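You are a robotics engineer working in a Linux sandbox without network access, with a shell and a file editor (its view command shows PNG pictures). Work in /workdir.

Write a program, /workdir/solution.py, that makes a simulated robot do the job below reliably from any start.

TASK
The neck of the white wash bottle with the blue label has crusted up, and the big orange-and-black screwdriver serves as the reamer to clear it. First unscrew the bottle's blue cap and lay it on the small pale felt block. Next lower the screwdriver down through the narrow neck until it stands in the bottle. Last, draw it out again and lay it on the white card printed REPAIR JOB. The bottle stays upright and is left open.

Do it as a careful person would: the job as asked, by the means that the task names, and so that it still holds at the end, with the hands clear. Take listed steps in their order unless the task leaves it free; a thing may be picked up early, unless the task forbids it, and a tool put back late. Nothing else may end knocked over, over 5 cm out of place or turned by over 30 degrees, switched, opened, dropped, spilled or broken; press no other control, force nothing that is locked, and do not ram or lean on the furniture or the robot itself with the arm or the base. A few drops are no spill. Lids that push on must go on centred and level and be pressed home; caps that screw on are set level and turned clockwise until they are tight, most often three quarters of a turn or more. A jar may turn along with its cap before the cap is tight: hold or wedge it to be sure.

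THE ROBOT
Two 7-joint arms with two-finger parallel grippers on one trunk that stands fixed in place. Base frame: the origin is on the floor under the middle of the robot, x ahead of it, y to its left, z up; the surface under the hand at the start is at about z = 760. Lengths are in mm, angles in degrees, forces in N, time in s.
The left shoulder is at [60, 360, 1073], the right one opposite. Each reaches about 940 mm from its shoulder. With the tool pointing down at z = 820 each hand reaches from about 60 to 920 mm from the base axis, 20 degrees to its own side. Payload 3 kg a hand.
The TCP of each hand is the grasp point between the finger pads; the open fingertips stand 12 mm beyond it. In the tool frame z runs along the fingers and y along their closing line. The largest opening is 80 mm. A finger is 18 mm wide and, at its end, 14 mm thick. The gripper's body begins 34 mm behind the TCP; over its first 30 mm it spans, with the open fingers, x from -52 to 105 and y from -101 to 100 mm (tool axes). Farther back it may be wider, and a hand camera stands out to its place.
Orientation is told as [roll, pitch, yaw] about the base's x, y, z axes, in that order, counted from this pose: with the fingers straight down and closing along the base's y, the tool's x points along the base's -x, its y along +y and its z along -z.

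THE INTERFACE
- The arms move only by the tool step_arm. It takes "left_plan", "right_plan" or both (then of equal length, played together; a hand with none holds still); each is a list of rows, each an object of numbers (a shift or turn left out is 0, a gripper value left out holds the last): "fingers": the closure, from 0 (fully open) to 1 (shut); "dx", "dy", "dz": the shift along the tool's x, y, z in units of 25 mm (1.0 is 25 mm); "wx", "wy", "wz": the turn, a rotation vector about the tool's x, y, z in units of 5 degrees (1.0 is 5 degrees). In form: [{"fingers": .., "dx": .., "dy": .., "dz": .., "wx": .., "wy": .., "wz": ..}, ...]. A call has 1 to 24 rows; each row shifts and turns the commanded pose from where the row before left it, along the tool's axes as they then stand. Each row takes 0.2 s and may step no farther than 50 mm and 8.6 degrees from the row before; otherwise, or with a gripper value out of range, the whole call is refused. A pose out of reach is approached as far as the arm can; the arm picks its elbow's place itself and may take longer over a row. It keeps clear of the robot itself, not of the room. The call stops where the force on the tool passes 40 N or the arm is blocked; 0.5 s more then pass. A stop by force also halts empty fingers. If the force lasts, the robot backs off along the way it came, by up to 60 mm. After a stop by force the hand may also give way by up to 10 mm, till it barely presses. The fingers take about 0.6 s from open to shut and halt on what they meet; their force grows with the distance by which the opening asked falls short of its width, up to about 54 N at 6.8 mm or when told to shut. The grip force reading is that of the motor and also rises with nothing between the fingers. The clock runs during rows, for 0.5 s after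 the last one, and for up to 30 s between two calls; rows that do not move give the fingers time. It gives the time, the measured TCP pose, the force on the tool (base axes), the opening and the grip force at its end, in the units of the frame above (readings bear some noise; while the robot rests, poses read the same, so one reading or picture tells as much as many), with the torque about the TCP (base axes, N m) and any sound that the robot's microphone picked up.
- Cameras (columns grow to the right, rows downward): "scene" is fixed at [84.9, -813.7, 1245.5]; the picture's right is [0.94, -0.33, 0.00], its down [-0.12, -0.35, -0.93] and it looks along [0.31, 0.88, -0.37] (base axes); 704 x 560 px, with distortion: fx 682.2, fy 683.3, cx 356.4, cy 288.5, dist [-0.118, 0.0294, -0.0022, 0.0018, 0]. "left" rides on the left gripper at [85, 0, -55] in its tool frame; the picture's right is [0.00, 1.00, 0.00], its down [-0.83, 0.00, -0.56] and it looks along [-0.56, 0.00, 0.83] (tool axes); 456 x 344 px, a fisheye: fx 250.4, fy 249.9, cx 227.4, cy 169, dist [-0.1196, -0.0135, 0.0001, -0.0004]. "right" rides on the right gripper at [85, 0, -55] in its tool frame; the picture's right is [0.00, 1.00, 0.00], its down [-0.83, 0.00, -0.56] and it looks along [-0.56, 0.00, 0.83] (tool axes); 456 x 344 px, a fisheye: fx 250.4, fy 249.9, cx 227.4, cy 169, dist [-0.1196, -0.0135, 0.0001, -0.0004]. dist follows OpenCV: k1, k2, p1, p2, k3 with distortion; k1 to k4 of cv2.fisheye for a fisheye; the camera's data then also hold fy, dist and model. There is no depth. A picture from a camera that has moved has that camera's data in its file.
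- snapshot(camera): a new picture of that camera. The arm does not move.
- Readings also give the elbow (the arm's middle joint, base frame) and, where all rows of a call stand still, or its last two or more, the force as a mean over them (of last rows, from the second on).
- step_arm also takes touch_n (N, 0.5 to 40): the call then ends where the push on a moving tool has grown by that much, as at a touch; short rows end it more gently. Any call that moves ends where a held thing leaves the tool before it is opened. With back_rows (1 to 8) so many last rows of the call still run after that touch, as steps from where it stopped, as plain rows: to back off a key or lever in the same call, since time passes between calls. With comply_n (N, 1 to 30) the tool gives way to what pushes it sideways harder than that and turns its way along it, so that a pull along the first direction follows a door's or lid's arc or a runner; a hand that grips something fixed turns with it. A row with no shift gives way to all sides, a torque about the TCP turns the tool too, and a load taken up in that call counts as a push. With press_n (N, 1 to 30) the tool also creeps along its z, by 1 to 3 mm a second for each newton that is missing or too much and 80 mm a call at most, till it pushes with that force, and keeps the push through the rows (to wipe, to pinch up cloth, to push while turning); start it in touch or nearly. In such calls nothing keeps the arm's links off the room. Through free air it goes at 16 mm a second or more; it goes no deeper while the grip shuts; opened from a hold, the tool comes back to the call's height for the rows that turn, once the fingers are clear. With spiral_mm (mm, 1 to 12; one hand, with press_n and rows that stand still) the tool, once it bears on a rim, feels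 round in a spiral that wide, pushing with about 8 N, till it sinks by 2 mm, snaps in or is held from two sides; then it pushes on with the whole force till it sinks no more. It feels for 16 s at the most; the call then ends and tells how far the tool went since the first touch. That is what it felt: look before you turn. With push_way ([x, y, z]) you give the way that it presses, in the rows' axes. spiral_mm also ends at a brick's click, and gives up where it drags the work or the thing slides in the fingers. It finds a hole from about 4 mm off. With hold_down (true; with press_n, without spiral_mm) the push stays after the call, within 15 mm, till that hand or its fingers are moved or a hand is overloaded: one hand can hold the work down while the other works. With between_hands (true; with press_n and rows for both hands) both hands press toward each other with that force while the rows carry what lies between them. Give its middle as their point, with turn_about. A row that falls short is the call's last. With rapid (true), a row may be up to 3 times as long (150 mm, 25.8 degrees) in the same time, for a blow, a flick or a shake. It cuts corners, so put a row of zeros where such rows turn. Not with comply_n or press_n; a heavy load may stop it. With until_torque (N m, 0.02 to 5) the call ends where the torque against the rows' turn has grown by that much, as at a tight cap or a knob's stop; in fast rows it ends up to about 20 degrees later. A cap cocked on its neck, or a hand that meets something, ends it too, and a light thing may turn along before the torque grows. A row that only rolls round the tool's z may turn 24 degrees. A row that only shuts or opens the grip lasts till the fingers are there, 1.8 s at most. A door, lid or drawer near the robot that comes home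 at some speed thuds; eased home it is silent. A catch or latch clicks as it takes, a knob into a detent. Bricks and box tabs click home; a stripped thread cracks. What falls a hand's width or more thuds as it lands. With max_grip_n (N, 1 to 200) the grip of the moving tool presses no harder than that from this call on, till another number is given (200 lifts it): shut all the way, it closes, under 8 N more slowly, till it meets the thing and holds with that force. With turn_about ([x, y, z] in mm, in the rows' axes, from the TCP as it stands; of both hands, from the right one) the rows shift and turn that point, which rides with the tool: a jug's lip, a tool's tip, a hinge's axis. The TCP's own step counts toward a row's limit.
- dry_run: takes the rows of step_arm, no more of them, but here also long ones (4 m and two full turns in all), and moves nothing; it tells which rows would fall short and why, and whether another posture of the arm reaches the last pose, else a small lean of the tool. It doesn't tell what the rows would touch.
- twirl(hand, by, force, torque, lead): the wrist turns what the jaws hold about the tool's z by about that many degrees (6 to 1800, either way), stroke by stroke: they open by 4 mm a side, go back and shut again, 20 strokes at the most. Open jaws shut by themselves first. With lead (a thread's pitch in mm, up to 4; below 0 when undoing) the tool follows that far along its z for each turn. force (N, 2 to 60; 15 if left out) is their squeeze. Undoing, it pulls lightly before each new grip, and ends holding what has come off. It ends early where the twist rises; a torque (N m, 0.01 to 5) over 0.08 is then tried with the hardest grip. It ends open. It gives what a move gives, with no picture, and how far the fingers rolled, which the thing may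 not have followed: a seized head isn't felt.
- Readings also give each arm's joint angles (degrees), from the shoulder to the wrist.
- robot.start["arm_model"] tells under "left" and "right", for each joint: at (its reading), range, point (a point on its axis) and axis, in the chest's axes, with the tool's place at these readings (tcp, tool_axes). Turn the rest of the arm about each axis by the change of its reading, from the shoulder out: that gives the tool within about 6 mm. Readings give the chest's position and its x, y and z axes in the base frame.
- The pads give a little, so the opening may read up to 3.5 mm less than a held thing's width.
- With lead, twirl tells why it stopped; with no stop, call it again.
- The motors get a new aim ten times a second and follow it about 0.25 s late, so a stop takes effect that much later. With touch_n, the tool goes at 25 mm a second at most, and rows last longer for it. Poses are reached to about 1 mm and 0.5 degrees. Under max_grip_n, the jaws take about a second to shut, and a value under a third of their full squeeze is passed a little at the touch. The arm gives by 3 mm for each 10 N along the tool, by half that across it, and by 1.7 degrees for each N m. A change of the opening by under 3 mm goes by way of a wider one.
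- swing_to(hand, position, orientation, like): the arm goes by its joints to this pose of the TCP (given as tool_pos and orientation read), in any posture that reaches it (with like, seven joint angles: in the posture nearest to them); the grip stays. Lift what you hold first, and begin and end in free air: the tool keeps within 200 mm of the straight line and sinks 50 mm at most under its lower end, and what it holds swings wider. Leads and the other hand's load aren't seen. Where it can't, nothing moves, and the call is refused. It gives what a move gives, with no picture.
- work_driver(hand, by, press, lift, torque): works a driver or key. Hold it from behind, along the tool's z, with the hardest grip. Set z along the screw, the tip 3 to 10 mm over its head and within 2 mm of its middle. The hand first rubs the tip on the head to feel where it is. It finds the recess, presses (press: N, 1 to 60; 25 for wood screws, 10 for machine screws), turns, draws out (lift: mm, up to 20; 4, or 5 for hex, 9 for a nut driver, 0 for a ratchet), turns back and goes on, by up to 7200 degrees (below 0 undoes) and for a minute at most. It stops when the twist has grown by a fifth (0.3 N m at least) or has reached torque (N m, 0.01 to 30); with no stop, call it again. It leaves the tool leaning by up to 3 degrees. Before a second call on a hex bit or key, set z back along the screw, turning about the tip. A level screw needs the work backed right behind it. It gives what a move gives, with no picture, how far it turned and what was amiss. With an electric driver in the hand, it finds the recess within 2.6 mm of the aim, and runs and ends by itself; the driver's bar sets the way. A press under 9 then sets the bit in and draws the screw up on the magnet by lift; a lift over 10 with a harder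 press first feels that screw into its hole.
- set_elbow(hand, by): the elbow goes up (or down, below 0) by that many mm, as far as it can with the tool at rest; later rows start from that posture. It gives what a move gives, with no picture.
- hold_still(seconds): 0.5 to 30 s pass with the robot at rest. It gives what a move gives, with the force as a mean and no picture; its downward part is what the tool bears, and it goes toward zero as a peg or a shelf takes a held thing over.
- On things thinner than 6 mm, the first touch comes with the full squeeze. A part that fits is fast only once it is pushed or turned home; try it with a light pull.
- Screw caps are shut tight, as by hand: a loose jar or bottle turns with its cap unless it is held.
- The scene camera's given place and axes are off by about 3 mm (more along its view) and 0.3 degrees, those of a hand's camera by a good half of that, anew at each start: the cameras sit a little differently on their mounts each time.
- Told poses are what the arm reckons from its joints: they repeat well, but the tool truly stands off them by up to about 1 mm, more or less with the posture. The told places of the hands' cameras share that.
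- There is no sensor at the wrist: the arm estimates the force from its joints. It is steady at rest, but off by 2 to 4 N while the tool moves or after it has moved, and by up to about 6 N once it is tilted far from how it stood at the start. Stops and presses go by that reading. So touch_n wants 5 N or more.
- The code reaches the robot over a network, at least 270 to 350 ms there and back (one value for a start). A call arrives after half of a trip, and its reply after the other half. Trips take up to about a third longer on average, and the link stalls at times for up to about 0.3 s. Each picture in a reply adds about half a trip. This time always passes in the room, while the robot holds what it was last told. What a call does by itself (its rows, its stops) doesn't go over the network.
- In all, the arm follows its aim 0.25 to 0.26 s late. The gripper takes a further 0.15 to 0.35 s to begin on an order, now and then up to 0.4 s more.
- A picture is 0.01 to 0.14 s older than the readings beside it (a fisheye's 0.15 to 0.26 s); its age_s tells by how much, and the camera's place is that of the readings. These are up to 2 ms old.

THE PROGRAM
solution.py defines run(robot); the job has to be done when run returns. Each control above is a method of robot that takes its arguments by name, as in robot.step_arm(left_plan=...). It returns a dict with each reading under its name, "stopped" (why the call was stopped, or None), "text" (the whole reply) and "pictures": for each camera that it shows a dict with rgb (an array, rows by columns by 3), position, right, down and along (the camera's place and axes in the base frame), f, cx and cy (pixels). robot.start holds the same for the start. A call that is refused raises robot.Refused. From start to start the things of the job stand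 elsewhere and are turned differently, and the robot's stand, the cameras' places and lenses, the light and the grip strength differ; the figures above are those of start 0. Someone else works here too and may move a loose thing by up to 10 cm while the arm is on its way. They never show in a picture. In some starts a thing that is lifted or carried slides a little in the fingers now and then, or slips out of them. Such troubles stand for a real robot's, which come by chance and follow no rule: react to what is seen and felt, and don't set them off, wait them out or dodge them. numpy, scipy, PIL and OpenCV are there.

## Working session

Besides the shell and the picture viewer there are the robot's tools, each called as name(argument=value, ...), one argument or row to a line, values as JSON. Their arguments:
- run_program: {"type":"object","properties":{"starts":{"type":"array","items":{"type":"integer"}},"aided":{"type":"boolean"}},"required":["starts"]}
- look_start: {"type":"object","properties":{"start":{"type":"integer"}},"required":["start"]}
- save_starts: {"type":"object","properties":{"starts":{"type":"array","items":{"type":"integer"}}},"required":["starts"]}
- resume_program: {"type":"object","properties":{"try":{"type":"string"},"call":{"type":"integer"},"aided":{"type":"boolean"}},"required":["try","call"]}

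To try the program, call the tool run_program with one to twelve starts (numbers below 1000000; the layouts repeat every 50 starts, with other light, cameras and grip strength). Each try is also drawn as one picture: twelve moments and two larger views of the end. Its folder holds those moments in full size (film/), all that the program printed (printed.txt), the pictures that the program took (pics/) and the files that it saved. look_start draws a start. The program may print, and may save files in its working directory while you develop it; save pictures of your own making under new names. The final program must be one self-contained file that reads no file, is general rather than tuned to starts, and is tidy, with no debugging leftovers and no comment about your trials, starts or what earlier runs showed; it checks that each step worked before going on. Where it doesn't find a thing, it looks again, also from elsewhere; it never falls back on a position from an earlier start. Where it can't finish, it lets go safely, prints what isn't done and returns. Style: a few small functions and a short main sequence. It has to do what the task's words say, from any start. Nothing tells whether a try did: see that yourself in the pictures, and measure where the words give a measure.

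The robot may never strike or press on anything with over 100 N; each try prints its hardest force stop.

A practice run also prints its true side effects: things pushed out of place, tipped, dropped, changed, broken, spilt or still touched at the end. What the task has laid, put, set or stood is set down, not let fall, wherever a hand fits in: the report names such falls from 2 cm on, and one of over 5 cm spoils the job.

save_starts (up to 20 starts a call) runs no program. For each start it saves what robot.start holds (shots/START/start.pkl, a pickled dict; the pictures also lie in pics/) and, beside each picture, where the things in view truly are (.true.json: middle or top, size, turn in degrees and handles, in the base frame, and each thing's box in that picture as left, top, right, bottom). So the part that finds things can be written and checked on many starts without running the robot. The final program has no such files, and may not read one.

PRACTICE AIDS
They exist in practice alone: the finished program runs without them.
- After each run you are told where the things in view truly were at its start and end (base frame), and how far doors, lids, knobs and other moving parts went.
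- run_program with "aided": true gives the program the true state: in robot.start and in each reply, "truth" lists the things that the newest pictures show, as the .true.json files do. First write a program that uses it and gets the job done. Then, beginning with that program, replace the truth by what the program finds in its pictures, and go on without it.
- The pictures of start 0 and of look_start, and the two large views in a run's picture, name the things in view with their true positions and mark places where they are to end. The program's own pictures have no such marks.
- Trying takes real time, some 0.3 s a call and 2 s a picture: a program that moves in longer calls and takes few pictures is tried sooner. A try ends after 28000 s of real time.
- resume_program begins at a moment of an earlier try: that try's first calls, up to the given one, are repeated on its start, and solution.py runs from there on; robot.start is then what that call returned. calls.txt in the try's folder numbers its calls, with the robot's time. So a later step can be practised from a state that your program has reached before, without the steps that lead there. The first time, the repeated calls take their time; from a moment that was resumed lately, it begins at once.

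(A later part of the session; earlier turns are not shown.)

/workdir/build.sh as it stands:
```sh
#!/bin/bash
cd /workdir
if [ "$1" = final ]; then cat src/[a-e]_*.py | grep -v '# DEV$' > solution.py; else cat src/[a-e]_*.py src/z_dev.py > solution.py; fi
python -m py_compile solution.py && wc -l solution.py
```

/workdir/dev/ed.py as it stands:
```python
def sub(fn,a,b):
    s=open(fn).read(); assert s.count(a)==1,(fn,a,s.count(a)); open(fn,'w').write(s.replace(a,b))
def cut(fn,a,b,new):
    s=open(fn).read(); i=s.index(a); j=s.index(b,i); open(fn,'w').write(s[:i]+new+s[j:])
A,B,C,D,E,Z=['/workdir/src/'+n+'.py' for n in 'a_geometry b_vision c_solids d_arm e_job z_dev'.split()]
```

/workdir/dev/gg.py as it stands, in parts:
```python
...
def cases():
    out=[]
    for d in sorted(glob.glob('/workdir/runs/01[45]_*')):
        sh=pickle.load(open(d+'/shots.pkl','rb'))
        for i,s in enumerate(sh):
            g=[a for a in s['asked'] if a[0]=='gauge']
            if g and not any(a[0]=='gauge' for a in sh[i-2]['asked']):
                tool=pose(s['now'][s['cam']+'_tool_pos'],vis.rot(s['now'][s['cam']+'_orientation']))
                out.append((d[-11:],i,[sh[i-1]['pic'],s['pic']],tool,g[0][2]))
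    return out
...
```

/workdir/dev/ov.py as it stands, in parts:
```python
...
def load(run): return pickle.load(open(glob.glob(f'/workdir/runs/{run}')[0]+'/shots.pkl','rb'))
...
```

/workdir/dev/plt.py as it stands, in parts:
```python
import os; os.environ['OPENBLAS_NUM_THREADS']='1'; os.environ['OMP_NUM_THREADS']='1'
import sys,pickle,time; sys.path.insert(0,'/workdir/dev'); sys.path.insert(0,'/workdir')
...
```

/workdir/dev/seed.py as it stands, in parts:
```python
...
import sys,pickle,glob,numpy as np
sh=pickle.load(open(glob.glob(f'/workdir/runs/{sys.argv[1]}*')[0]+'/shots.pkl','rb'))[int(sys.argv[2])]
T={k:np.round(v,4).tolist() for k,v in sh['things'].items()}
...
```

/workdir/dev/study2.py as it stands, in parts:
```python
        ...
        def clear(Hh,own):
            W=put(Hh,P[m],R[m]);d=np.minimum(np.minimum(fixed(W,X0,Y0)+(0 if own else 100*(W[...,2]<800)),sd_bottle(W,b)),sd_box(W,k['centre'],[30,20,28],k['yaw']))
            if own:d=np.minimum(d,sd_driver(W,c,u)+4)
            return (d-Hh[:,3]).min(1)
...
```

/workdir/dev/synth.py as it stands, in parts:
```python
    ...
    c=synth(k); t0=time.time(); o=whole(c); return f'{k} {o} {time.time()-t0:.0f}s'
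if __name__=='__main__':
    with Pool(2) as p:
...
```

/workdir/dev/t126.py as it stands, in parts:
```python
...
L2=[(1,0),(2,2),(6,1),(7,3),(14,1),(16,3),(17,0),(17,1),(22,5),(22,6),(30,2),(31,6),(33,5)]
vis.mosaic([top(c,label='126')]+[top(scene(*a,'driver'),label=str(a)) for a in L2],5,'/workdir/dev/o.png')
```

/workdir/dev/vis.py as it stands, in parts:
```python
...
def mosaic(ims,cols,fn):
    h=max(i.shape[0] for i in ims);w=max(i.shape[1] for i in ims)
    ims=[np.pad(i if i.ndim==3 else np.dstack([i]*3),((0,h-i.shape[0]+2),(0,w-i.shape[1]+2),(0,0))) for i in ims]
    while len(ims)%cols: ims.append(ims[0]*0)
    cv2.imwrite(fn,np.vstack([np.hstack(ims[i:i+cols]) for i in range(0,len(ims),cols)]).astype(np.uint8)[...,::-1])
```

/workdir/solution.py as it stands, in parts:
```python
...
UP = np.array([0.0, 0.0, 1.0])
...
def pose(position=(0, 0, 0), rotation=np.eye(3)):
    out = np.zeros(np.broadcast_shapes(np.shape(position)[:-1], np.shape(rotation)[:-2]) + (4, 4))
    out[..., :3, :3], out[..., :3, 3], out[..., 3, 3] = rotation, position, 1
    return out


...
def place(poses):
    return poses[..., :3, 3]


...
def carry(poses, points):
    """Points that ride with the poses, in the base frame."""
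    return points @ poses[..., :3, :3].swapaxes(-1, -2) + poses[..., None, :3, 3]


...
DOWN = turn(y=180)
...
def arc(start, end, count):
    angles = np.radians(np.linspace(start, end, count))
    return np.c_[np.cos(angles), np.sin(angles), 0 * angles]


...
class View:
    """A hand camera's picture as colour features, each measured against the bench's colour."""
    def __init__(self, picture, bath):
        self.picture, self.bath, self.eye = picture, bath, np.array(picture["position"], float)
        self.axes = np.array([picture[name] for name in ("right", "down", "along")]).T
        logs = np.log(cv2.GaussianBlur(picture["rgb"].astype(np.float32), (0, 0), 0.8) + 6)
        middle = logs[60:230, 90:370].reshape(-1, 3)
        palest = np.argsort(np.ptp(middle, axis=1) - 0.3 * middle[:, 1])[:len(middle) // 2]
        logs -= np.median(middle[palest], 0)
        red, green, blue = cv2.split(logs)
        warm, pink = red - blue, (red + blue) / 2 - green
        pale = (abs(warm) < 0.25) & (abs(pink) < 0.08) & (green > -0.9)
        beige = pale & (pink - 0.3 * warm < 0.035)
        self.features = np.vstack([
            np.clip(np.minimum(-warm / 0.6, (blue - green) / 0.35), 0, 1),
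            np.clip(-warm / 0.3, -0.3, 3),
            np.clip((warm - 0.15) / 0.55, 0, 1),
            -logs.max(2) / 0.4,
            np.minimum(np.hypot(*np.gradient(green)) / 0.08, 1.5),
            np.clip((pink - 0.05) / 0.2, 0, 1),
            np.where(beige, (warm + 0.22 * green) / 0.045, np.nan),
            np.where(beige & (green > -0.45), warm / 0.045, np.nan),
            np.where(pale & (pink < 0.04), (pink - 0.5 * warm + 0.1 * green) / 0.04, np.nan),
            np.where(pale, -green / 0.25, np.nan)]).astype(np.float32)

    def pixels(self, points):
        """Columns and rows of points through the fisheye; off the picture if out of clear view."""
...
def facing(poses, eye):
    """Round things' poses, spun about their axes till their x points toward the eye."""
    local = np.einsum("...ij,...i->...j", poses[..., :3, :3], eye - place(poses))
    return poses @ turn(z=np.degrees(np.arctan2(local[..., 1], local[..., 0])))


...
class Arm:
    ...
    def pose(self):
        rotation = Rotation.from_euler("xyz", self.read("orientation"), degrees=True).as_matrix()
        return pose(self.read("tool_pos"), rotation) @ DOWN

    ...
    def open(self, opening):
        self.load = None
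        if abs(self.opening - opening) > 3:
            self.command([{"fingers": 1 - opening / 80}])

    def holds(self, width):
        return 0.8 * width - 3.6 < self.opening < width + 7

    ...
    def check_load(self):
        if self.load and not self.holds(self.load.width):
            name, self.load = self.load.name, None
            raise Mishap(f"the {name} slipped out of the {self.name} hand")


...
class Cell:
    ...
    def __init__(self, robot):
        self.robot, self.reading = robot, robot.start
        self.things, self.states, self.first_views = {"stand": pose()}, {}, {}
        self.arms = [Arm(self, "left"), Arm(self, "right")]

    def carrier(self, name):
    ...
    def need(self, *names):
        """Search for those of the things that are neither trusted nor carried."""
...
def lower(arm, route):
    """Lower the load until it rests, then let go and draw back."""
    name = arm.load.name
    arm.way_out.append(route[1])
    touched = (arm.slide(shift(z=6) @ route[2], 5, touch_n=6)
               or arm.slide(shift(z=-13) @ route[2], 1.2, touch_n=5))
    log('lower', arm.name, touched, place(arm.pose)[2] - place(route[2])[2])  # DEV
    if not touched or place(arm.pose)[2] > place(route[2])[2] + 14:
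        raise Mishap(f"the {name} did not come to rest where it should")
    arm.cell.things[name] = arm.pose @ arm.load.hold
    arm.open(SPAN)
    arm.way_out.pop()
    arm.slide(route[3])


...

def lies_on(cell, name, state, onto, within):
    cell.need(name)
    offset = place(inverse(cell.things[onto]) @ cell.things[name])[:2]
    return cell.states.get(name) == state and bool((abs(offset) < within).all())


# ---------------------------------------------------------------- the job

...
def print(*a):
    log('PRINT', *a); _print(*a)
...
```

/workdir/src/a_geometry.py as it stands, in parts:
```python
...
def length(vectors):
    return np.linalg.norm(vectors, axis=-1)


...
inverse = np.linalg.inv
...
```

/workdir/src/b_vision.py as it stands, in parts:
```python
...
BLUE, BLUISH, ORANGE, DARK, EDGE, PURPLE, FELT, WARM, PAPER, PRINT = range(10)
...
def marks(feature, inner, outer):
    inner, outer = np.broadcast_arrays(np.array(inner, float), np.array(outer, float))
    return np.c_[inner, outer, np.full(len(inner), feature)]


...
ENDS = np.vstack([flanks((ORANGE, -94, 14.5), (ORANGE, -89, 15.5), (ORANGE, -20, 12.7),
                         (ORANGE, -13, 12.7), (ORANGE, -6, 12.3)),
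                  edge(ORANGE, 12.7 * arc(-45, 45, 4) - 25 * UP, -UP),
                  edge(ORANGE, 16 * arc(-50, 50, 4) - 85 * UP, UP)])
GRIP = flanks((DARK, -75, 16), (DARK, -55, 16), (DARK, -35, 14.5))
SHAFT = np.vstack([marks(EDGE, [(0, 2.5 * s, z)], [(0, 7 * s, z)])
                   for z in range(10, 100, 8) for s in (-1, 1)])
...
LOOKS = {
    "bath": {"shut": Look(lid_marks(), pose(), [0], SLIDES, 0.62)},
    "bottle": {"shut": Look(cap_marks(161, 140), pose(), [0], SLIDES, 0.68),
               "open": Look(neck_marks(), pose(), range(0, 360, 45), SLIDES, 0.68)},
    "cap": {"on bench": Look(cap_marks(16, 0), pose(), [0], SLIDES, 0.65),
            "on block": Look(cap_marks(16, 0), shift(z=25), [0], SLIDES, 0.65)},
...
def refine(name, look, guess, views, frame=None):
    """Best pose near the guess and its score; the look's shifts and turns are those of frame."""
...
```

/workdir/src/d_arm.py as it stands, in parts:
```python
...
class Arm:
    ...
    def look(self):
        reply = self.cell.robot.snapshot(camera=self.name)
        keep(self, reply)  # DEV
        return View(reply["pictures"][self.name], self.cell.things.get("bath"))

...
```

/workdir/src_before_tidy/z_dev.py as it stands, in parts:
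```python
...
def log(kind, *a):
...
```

```bash
cd /workdir/dev; cat > gv.py <<'EOF'
import sys,pickle,glob; sys.path.insert(0,'/workdir/dev'); sys.path.insert(0,'/workdir')
import solution as S
from solution import *
import vis
sh=pickle.load(open(glob.glob(f'/workdir/runs/{sys.argv[1]}*')[0]+'/shots.pkl','rb'))
ims=[]
for i in map(int,sys.argv[2:]):
    found=[a[2] for a in sh[i+1]['asked'] if a[0]=='gauge'][0]
    for j in (i,i+1):
        s=sh[j]; v=View(s['pic'],None); k=3
        im=cv2.resize(s['pic']['rgb'],None,fx=k,fy=k,interpolation=cv2.INTER_CUBIC)
        pts=carry(found,np.array([(0,0,z) for z in (-102,-85,-25,0,50,102)],float))
        b=place(sh[i+1]['things']['bottle']); pts=np.vstack([pts,b+10*arc(0,360,13)+158*UP])
        u,w=v.pixels(pts)
        for a,c in zip(u,w): cv2.circle(im,(int((a+.5)*k),int((c+.5)*k)),2,(0,255,0),-1)
        x=int(np.clip(u[3]*k-220,0,im.shape[1]-440)); y=int(np.clip(w[4]*k-330,0,im.shape[0]-600))
        im=im[y:y+600,x:x+440].copy(); cv2.putText(im,str(j),(3,18),0,.6,(255,255,0),2); ims.append(im)
vis.mosaic(ims,4,'/workdir/dev/o.png')
EOF
python gv.py 028_start151 26 29
```

```text
(no output)
```

View /workdir/dev/o.png

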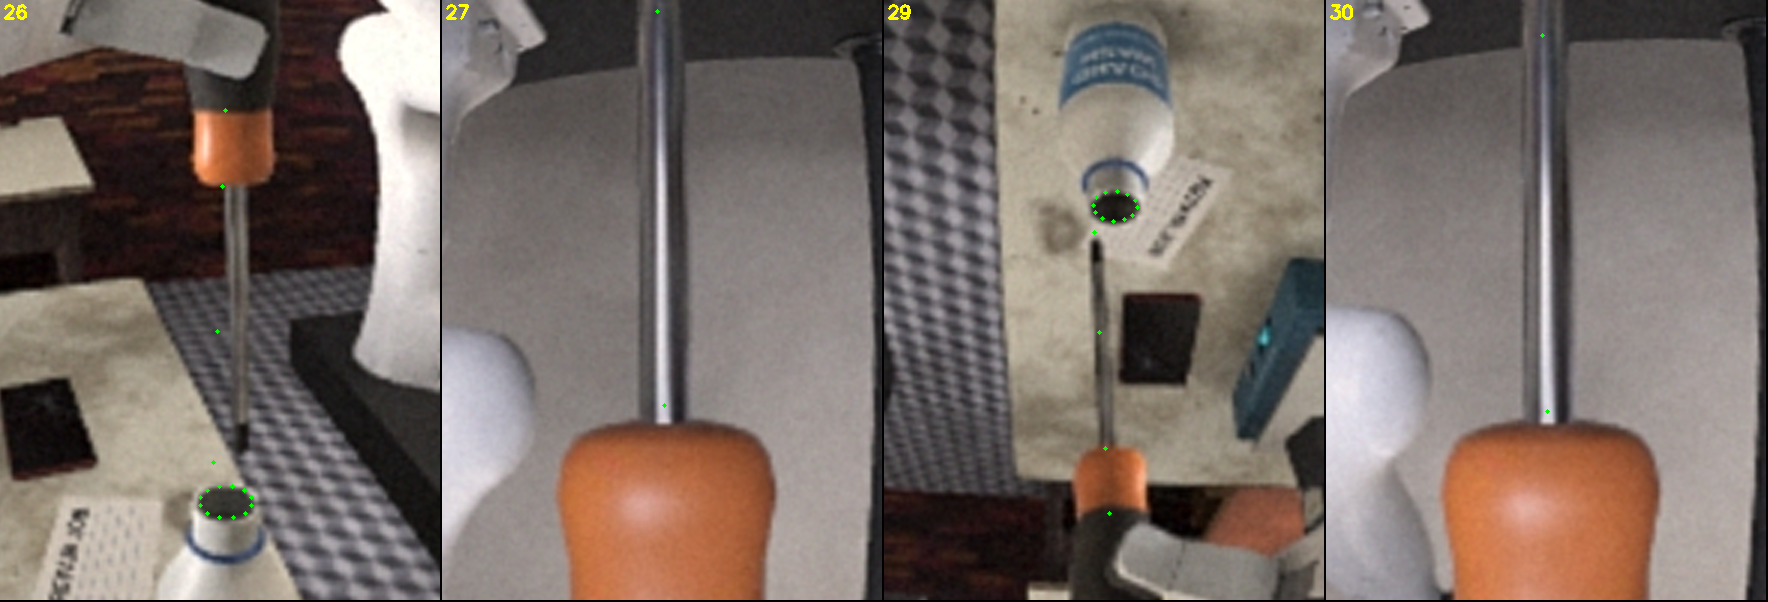

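```bash
cd /workdir/dev; cat > gall.py <<'EOF'
import os; os.environ['OPENBLAS_NUM_THREADS']='1'
import sys,pickle,glob; sys.path.insert(0,'/workdir/dev'); sys.path.insert(0,'/workdir')
import solution as S
from solution import *
import builtins; print=builtins.print
S.log=lambda *a:None
import vis
def tool(now,n): return pose(np.array(now[n+'_tool_pos']),Rotation.from_euler('xyz',now[n+'_orientation'],degrees=True).as_matrix())@DOWN
def collect():
    G=[]
    for d in sorted(sum([glob.glob(f'/workdir/runs/{r}*') for r in ('018','021','023','025','027','028')],[])):
        try: sh=pickle.load(open(d+'/shots.pkl','rb'))
        except Exception: continue
        for i,s in enumerate(sh):
            f=[a[2] for a in s['asked'] if a[0]=='gauge']
            if f: G.append(dict(name=d.split('/')[-1].replace('_start','/')[1:]+f':{i}',pics=[sh[i-1]['pic'],s['pic']],found=f[0],tool=tool(s['now'],s['cam']),hold=s['loads'][s['cam']][1],truth=s['truth'].get('driver') or sh[i-1]['truth'].get('driver'),bottle=s['things']['bottle']))
    pickle.dump(G,open('gauges.pkl','wb')); return G
def strip(g,fits,j=0):
    """the watch view, rectified along the first fit"""
    v=View(g['pics'][j],None); f=facing(fits[0],v.eye)
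    z,y=np.meshgrid(np.arange(-60,116,.8),np.arange(-24,24,.8),indexing='ij')
    u,w=v.pixels(carry(f,np.stack([0*z,y,z],-1).reshape(-1,3)))
    im=cv2.remap(g['pics'][j]['rgb'],np.float32(u).reshape(z.shape),np.float32(w).reshape(z.shape),cv2.INTER_CUBIC)
    for zz in (-25,0,102): 
        for x in (0,56): im[int((zz+60)/.8),x:x+4]=(0,255,0)
    im[205:,30]=(0,255,0); im[60:66,30]=(0,255,0)
    return np.hstack([im,np.full((len(im),2,3),255,np.uint8)])
def sheet(G,F,per=26):
    ims=[strip(g,[f]) for g,f in zip(G,F)]
    for k,im in enumerate(ims): cv2.putText(im,str(G[k].get('k',k)),(1,12),0,.45,(255,255,0),1)
    while len(ims)%per: ims.append(0*ims[0])
    cv2.imwrite('/workdir/dev/o.png',np.vstack([np.hstack(ims[i:i+per]) for i in range(0,len(ims),per)])[...,::-1])
if __name__=='__main__':
    G=collect(); print(len(G)); sheet(G,[g['found'] for g in G])
EOF
python gall.py
```

```text
104
```

View /workdir/dev/o.png

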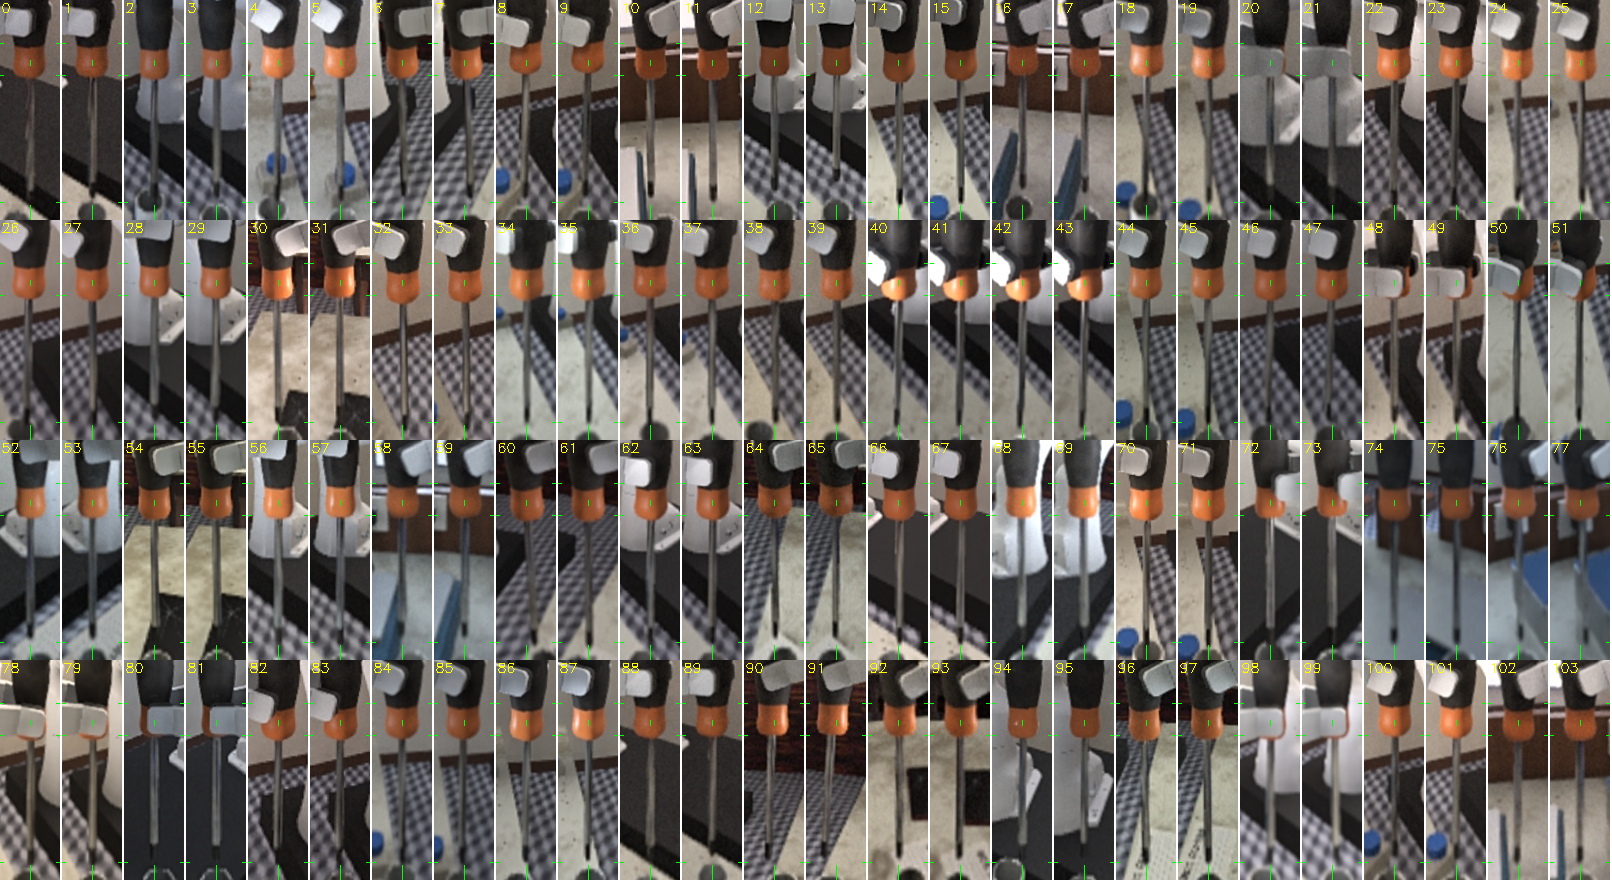

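```bash
cd /workdir/dev; cat > g2.py <<'EOF'
from gall import *
G=pickle.load(open('gauges.pkl','rb'))
def logs_of(pic):
    logs = np.log(cv2.GaussianBlur(pic["rgb"].astype(np.float32), (0, 0), 0.8) + 6)
    middle = logs[60:230, 90:370].reshape(-1, 3)
    palest = np.argsort(np.ptp(middle, axis=1) - 0.3 * middle[:, 1])[:len(middle) // 2]
    return logs-np.median(middle[palest], 0)
if __name__=='__main__':
  for k in (0,6,10,16,30,54,58,60,64,74,90,91,92,96,102):
    g=G[k]; L=logs_of(g['pics'][0]); v=View(g['pics'][0],None); f=facing(g['found'],v.eye)
    def at(y):
        u,w=v.pixels(carry(f,np.array([(0,y,z) for z in (-20,-13,-6)],float))); x=L[np.rint(w).astype(int),np.rint(u).astype(int)].mean(0); return f'{x[0]:5.2f}/{x[0]-x[2]:4.2f}'
    print(k,g['name'],*[at(y) for y in (-22,-18,-8,0,8,18,22)])
EOF
python g2.py; ls /workdir/dev
```

```text
0 18/100:15 -0.44/0.06 -0.35/0.06 -0.08/0.85 -0.12/0.92 -0.40/0.91 -0.24/0.05 -0.23/0.05
6 18/104:22  0.25/-0.05  0.05/-0.05 -0.30/0.92 -0.13/0.96  0.10/0.91 -1.10/0.09 -1.17/0.15
10 18/106:18 -0.50/0.29 -0.72/0.36 -0.07/0.96 -0.42/0.92 -0.37/0.96 -0.51/0.34 -0.57/0.36
16 18/72:16 -0.23/0.03 -0.15/0.05 -0.07/0.91 -0.07/0.96 -0.14/0.98 -0.26/0.33 -0.27/0.33
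30 21/108:17 -1.17/0.29 -1.20/0.26 -0.48/0.86 -0.19/0.92  0.22/0.46 -1.20/0.24 -0.94/0.35
54 23/120:15 -1.23/0.18 -1.28/0.13 -0.35/0.92 -0.36/0.88 -0.07/0.69 -1.17/0.18 -1.20/0.22
58 23/122:21  0.02/-0.04  0.12/-0.01  0.09/0.98  0.07/0.99 -0.13/1.01 -0.26/0.33 -0.32/0.30
60 23/123:16 -1.07/0.02 -0.95/0.05 -0.33/0.88 -0.13/0.87  0.16/0.68 -1.06/0.10 -1.15/0.12
64 23/125:18 -0.84/0.07 -0.81/0.11 -0.02/0.99 -0.33/0.93 -0.05/0.83 -0.91/0.18 -1.06/0.22
74 25/126:16 -0.30/0.17 -0.41/0.07  0.02/0.94 -0.10/0.94 -0.12/0.94 -0.72/0.38 -0.43/0.16
90 28/151:25 -1.41/0.42 -1.37/0.36 -0.19/0.94  0.05/1.02  0.46/0.56 -1.38/0.30 -1.47/0.29
91 28/151:27 -1.36/0.42 -1.28/0.43 -0.28/0.90  0.12/1.00  0.26/0.60 -1.52/0.25 -1.32/0.29
92 28/151:30 -0.71/0.12 -0.68/0.09  0.05/0.87 -0.19/0.94  0.18/0.96 -0.54/0.09 -0.55/0.07
96 28/153:15 -1.20/0.02 -1.19/0.12 -0.50/0.78 -0.31/0.83  0.24/0.63 -1.07/0.22 -1.02/0.23
102 28/156:18 -0.64/0.30 -0.66/0.31 -0.21/0.87 -0.41/0.83 -0.35/0.93 -0.64/0.40 -0.64/0.35
anchors.py
base.py
e1.py
e2.py
ed.py
ev.py
f1.py
g1.py
g2.py
gall.py
gauges.pkl
gg.py
gg2.py
gg3.py
gv.py
kin.py
lay.png
lay.py
lg.sh
m.png
m0.png
m1.png
mc.py
mc2.py
mc3.py
mc4.py
mc5.py
mv.py
null.py
o.png
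o1.png
o2.png
ov.py
p1.txt
p2.txt
plt.py
pre.py
pt.py
refu.py
rep.py
s1.py
s2.py
s3.py
s4.py
s5.py
s6.py
s7.py
seed.py
sh.py
study.py
study2.py
study3.py
summ.py
synth.py
synth.txt
t118.py
t118b.py
t126.py
t_loose.py
top.py
v1.py
v2.py
v3.py
v4.py
v5.py
v6.py
v7.py
v8.py
vis.py
w1.py
w2.py
whole.py
```

```bash
cd /workdir/dev; cat > g3.py <<'EOF'
from g2 import *
from multiprocessing import Pool
H=344
def view(pic,dark):
    v=View(pic,None)
    if dark:
        L=logs_of(pic); v.features[ORANGE*H:(ORANGE+1)*H]*=np.clip((L[...,0]+dark[0])/dark[1],0,1)
    return v
def shaft(gaps,step=8): return np.vstack([marks(EDGE, [(0, 2.5 * s, z)], [(0, g * s, z)]) for z in range(10, 100, step) for s in (-1, 1) for g in gaps])
VAR={'now':(None,None),'dark':((1.5,.7),None),'dark2':((1.3,.7),None),'ends2':(None,np.vstack([ENDS,ENDS,GRIP,SHAFT])),'dense':(None,np.vstack([ENDS,GRIP,shaft((7,),4)])),'dark+dense':((1.5,.7),np.vstack([ENDS,GRIP,shaft((7,),4)]))}
def one(k):
    g=G[k]; out={}
    for name,(dark,m) in VAR.items():
        vs=[view(p,dark) for p in g['pics']]; look=LOOKS["driver"]["lying"]._replace(spread=(6, 1.5, 4, 2.5, 7, 4))
        if m is not None: look=look._replace(marks=m)
        ref=inverse(facing(g['found'],vs[0].eye)); r=[]
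        for _ in range(2):
            f,sc=refine('driver',look,g['tool']@g['hold'],vs,g['tool']); r.append([*carry(ref@f,np.array([(0,0,102.)]))[0],sc])
        out[name]=np.array(r)
    return out
if __name__=='__main__':
    with Pool(2) as p: R=p.map(one,range(len(G)))
    for name in VAR:
        M=np.array([r[name] for r in R]); y=M[...,1]; ok=np.ones(len(G),bool); ok[90:92]=False
        print(name,'rms xyz',np.sqrt((np.c_[M[ok,:,0].ravel(),y[ok].ravel(),M[ok,:,2].ravel()-102]**2).mean(0)).round(1),'rep',np.sqrt(((M[:,0,:2]-M[:,1,:2])**2).mean(0)).round(1),'score',M[...,3].min().round(2),M[...,3].mean().round(2),{k:y[k].round().tolist() for k in range(len(G)) if abs(y[k]).max()>2.5 or k in(90,91)})
EOF
time python g3.py
```

```text
now rms xyz [1.5 0.3 0.2] rep [1.1 0.4] score 0.33 0.52 {90: [0.0, -1.0], 91: [-1.0, -0.0]}
dark rms xyz [1.6 0.5 0.2] rep [1.8 0.3] score 0.38 0.52 {90: [-1.0, -1.0], 91: [-3.0, -5.0], 99: [2.0, 3.0]}
dark2 rms xyz [1.5 0.6 0.3] rep [1.8 0.3] score 0.4 0.52 {7: [1.0, 3.0], 90: [-2.0, -1.0], 91: [-8.0, -8.0], 99: [3.0, 3.0]}
ends2 rms xyz [1.7 0.6 0.3] rep [1.5 0.4] score 0.35 0.52 {7: [4.0, 2.0], 90: [-1.0, -1.0], 91: [-4.0, -2.0]}
dense rms xyz [1.7 1.8 0.5] rep [0.6 4.5] score 0.29 0.49 {7: [4.0, 3.0], 22: [5.0, 5.0], 27: [6.0, 4.0], 60: [-3.0, -3.0], 61: [-12.0, -13.0], 84: [-11.0, -4.0], 86: [-5.0, -5.0], 90: [-45.0, 0.0], 91: [-5.0, -9.0]}
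dark+dense rms xyz [1.8 1.8 0.5] rep [0.6 0.8] score 0.28 0.5 {7: [4.0, 4.0], 22: [6.0, 7.0], 27: [5.0, 5.0], 60: [-3.0, -3.0], 61: [-13.0, -9.0], 84: [-7.0, -8.0], 86: [-5.0, -7.0], 90: [-2.0, -3.0], 91: [-1.0, -4.0], 99: [3.0, -0.0]}
real	0m43.247s
user	1m23.900s
sys	0m1.088s
```

```bash
cd /workdir/dev; cat > g4.py <<'EOF'
from g3 import *
def one(d):
    try: sh=pickle.load(open(d+'/shots.pkl','rb'))
    except Exception: return []
    o=[]
    for i,s in enumerate(sh):
        for kind,name,fit in s['asked']:
            if name=='driver' and kind!='gauge' and fit:
                look=LOOKS['driver'][fit[1]]
                r=[refine('driver',look._replace(spread=np.array(look.spread)/4),fit[0],[view(s['pic'],dk)]) for dk in (None,(1.3,.7),(1.35,.5))]
                o.append((d[-12:]+f':{i}',fit[1],[x[1] for x in r],[length(place(x[0]-r[0][0])) for x in r]))
    return o
if __name__=='__main__':
    D=sorted(sum([glob.glob(f'/workdir/runs/{r}*') for r in ('018','021','023','025','027','028')],[]))
    with Pool(2) as p: R=sum(p.map(one,D),[])
    for st in ('lying','standing'):
        M=np.array([r[2] for r in R if r[1]==st]); P=np.array([r[3] for r in R if r[1]==st])
        print(st,len(M),'pct',np.percentile(M,[2,10,50],axis=0).T.round(2).tolist(),'diff',np.percentile(M[:,1:]-M[:,:1],[0,2,10,50,90,100],axis=0).T.round(2).tolist(),'moved',np.percentile(P,[50,98],axis=0).round(1).tolist())
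EOF
time python g4.py
sed -i "s/^VAR=.*/VAR={'now':(None,None),'dark2':((1.3,.7),None),'dark3':((1.35,.5),None)}/" g3.py; python g3.py
```

```text
lying 325 pct [[0.55, 0.61, 0.71], [0.55, 0.61, 0.71], [0.55, 0.61, 0.71]] diff [[-0.04, -0.02, -0.01, 0.0, 0.01, 0.04], [-0.07, -0.02, -0.01, 0.0, 0.01, 0.04]] moved [[0.0, 0.1, 0.1], [0.0, 0.9, 0.9]]
standing 149 pct [[0.55, 0.6, 0.68], [0.55, 0.61, 0.7], [0.55, 0.61, 0.7]] diff [[-0.05, -0.03, 0.0, 0.02, 0.05, 0.1], [-0.04, -0.02, -0.0, 0.01, 0.03, 0.06]] moved [[0.0, 0.5, 0.3], [0.0, 3.1, 1.6]]
now rms xyz [1.4 0.3 0.2] rep [0.9 0.5] score 0.34 0.52 {90: [-0.0, -1.0], 91: [-1.0, 0.0]}
dark2 rms xyz [1.6 0.6 0.3] rep [2.1 0.4] score 0.38 0.52 {7: [3.0, 3.0], 90: [-1.0, -1.0], 91: [-6.0, -8.0], 99: [3.0, 3.0]}
dark3 rms xyz [1.6 0.5 0.3] rep [1.8 0.3] score 0.39 0.52 {90: [-1.0, -1.0], 91: [-7.0, -7.0], 99: [3.0, 3.0]}
real	0m38.143s
user	1m1.241s
sys	0m5.644s
```

```bash
cd /workdir/dev; python - <<'EOF'
from ed import *
sub(B,"            np.clip((warm - 0.15) / 0.55, 0, 1),\n","            np.clip((warm - 0.15) / 0.55, 0, 1) * np.clip((red + 1.3) / 0.7, 0, 1),\n")
EOF
cd ..; ./build.sh final; grep -n -i -E "log\(|DEV|truth|aid\(|keep\(|pickle|open\(\"|start [0-9]|trial" solution.py; sed -n 1,20p solution.py; sed -n '/^# -* the job/,$p' solution.py; ls runs/028_start156 runs/028_start156/pics | head -30; head -12 runs/028_start156/calls.txt
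```

```text
1266 solution.py
171:        logs = np.log(cv2.GaussianBlur(picture["rgb"].astype(np.float32), (0, 0), 0.8) + 6)
"""Unscrew the wash bottle's cap, ream the neck with the screwdriver and lay both aside.

Lengths are in mm, angles in degrees and forces in N. A pose is a 4 x 4 matrix in the base
frame; most functions also take stacks of poses. Round things have their axis along their z.

The hand cameras find each thing by fitting its outline to the picture. The ultrasonic bath is
the landmark for what is fixed on the bench. Every move is chosen from many candidates for its
clearance, and checked by a new look or by feel. The job itself is at the end of the file.
"""
from collections import namedtuple
from itertools import islice, product

import cv2
import numpy as np
from scipy.spatial.transform import Rotation

BENCH = 760.0  # height of the bench
DEPTH = 313.0  # from its front edge to the middle of the ultrasonic bath
UP = np.array([0.0, 0.0, 1.0])
RNG = np.random.default_rng(0)
# ---------------------------------------------------------------- the job

def steady_bottle(cell, hold, twirl):
    """Grip the bottle with one hand, and bring the other one over its cap."""
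    holder, twirler = hold.planner.arm, twirl.planner.arm
    holder.open(80)
    holder.enter(hold)
    cell.confirm("bottle", holder.look())
    holder.slide(renewed(hold, bottle_holds(cell))[1])
    twirler.open(SPAN)
    twirler.enter(twirl, alone=False)
    holder.way_out.append(holder.pose)
    for back in (55, 36, 18, 0):
        cell.confirm("bottle", twirler.look())
        route = renewed(hold, bottle_holds(cell))
        holder.slide(pose(back / 55 * (place(route[1]) - place(route[2]))) @ route[2], 12)
        holder.way_out[-1] = route[3]
    holder.grip(60, SQUEEZES["bottle"])
    twirler.slide(renewed(twirl, cap_twirls(cell))[1])
    cell.confirm("bottle", twirler.look())
    return holder, twirler


def unscrew_cap(cell):
    """Twirl the cap off and lift it, then let go of the bottle."""
    hold, twirl = plan_unscrewing(cell)
    holder, twirler = steady_bottle(cell, hold, twirl)
    route = renewed(twirl, cap_twirls(cell))
    twirler.slide(route[1])
    twirler.way_out.append(route[3])
    twirler.slide(route[2], 15)
    twirler.grip(32, SQUEEZES["cap"])
    cell.reading = cell.robot.twirl(hand=twirler.name, by=-900, force=SQUEEZES["cap"], lead=-3)
    twirler.way_out = [shift(z=70) @ twirler.pose]
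    cell.doubt("bottle")
    if "come off" not in cell.reading["text"]:
        raise Mishap("the cap has not come off")
    twirler.load, cell.things["cap"] = Load("cap", TWIRL_HOLD), twirler.pose @ TWIRL_HOLD
    twirler.leave()
    holder.open(65)  # the bottle settles between the fingers before they leave it
    holder.open(80)
    holder.leave()
    cell.see("bottle", twirler.look())


def open_bottle(cell):
    if not cell.carrier("cap"):
        unseen = [name for name in ("block", "driver", "card") if name not in cell.things]
        cell.need("bottle", *unseen)
        if cell.states["bottle"] == "shut":
            unscrew_cap(cell)
    lay_cap(cell)


def lay_cap(cell):
    if not lies_on(cell, "cap", "on block", "block", (24, 14)):
        cell.see("cap", put(cell, "cap", "block"))
        if not lies_on(cell, "cap", "on block", "block", (24, 14)):
            raise Mishap("the cap is not on the block")


def stand_driver(cell):
    """Line the screwdriver up with the neck, lower it till it stands, and let go of it."""
    arm = fetch(cell, "driver", "bottle").planner.arm
    plan, watch = plan_reaming(arm)
    arm.enter(plan)
    arm.other.enter(watch, alone=False)
    arm.slide(plan.route[1])
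    for _ in range(2):
        view = arm.other.look()
        gauge_neck(cell, view)
        gauge_load(arm, view, arm.look())
        route = renewed(plan, driver_stands(cell, arm.load))
        arm.slide(route[1])
    cell.doubt("bottle")
    lower(arm, route)
    cell.reading = cell.robot.hold_still(seconds=1)
    cell.see("driver", arm.other.look())
    cell.need("driver")
    if cell.states["driver"] != "standing":
        raise Mishap("the screwdriver does not stand in the bottle")


def lay_driver(cell):
    if not lies_on(cell, "driver", "lying", "card", (45, 28)):
        view = put(cell, "driver", "card")
        cell.see("driver", view)
        cell.see("card", view)
        cell.need("card")
        if not lies_on(cell, "driver", "lying", "card", (45, 28)):
            raise Mishap("the screwdriver is not on the card")


def look_over(cell):
    """Take a last look at everything, and put right what is out of place."""
    cell.doubt("bottle", "cap", "driver", "card")
    cell.need("bottle", "cap", "driver", "card")
    lay_cap(cell)
    lay_driver(cell)


def back_off(cell):
    """Let go of whatever is gripped but not carried, and draw both hands into free air."""
    for arm in sorted(cell.arms, key=lambda arm: -place(arm.pose)[2]):
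        if not arm.load:
            arm.open(80 if arm.opening > 57 else SPAN)
        arm.leave()


def stand_down(cell):
    """Lay down what is still carried, and raise both hands clear of the bench."""
    back_off(cell)
    for arm in cell.arms:
        if arm.load:
            set_aside(arm)
    cell.arms[0].leave()
    cell.arms[0].swing_alone(cell.arms[0].rest)


def attempt(cell, what, step, tries=9):
    """Do a step. After a mishap back off and try again, after two with a new look at things."""
    for failures in range(tries):
        try:
            for arm in cell.arms if failures % 4 == 0 else ():
                arm.dead_ends.clear()
            if failures:
                back_off(cell)
            if failures > 1:
                cell.doubt("bottle", "cap", "block", "driver", "card")
            step(cell)
            return True
        except (Mishap, cell.robot.Refused) as mishap:
            print(f"While trying to {what}: {mishap}.")
    return False


def run(robot):
    cell = Cell(robot)
    steps = [("unscrew the cap and lay it on the felt block", open_bottle),
             ("stand the screwdriver in the bottle", stand_driver),
             ("draw the screwdriver out and lay it on the card", lay_driver),
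             ("see that everything is still in its place", look_over)]
    while steps and attempt(cell, *steps[0]):
        steps.pop(0)
    if not attempt(cell, "draw back with empty hands", stand_down):
        steps.append(("draw back with empty hands", stand_down))
    print("Not done: " + "; ".join(what for what, _ in steps) if steps else "Done.")
runs/028_start156:
calls.txt
film
film.png
log.txt
pics
printed.txt
shots.pkl
solution.py

runs/028_start156/pics:
000_left.json
000_left.png
000_right.json
000_right.png
000_scene.json
000_scene.png
003_left.json
003_left.png
006_left.json
006_left.png
009_left.json
009_left.png
013_left.json
013_left.png
017_left.json
017_left.png
023_right.json
023_right.png
028_right.json
1 2.3 s swing_to
2 4.1 s swing_to
3 4.5 s snapshot
4 6.8 s swing_to
5 7.2 s snapshot
6 9.2 s step_arm
7 10.7 s swing_to
8 11.1 s snapshot
9 15.9 s step_arm
10 18.2 s swing_to
11 18.5 s snapshot
12 24.4 s step_arm
```

```bash
cd /workdir/dev; python - <<'EOF'
from ed import *
sub(D,'''            name, self.load = self.load.name, None
''','''            name, self.load = self.load.name, None
            self.cell.fallen.add(name)
''')
sub(D,'''        self.things, self.states, self.first_views = {"stand": pose()}, {}, {}
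''','''        self.things, self.states, self.first_views = {"stand": pose()}, {}, {}
        self.fallen = set()  # things that slipped out of a hand and have not been set down since
''')
sub(E,'''    arm.cell.things[name] = arm.pose @ arm.load.hold
''','''    arm.cell.things[name] = arm.pose @ arm.load.hold
    arm.cell.fallen.discard(name)
''')
sub(E,'''def lies_on(cell, name, state, onto, within):
    cell.need(name)
    offset = place(inverse(cell.things[onto]) @ cell.things[name])[:2]
    return cell.states.get(name) == state and bool((abs(offset) < within).all())
''','''def lies_on(cell, name, state, onto, within):
    """Whether a thing is seen near the middle of another one, and did not just fall there."""
    cell.need(name)
    offset = place(inverse(cell.things[onto]) @ cell.things[name])[:2]
    in_place = cell.states.get(name) == state and (abs(offset) < within).all()
    return in_place and name not in cell.fallen
''')
sub(E,'''            for arm in cell.arms if failures % 4 == 0 else ():
                arm.dead_ends.clear()
''','''            if failures % 4 == 0:
                for arm in cell.arms:
                    arm.dead_ends.clear()
''')
sub(B,"        logs = np.log(cv2.GaussianBlur","        logs = np.log(cv2.GaussianBlur")
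EOF
cd ..; ./build.sh final; awk 'length>100' solution.py; md5sum solution.py
cat > dev/chk.py <<'EOF'
# per try: the picture with the screwdriver standing, and the closing looks
import sys,glob,re,cv2,numpy as np
rows=[]
for d in sorted(sum([glob.glob(f'/workdir/runs/{r}*') for r in sys.argv[1:]],[])):
    calls=[l.split() for l in open(d+'/calls.txt')]; calls=[(int(c[0]),c[3]) for c in calls if len(c)>3 and c[0].isdigit()]
    snaps=[n for n,k in calls if k=='snapshot']; holds=[n for n,k in calls if k=='hold_still']; tw=[n for n,k in calls if k=='twirl']
    pick=[min(n for n in snaps if n>holds[-1])] if holds else [snaps[-3]]
    pick+=snaps[-2:]
    ims=[]
    for n in pick:
        im=cv2.imread(glob.glob(f'{d}/pics/{n:03d}_*.png')[0])[:300]; cv2.putText(im,f'{d.split("start")[-1]}:{n}',(3,18),0,.6,(0,255,255),2); ims.append(im)
    rows.append(np.hstack(ims))
cv2.imwrite('/workdir/dev/o.png',np.vstack(rows))
EOF
```

```text
1272 solution.py
305a846d13430730dfc6ddb729f0e62d  solution.py
```

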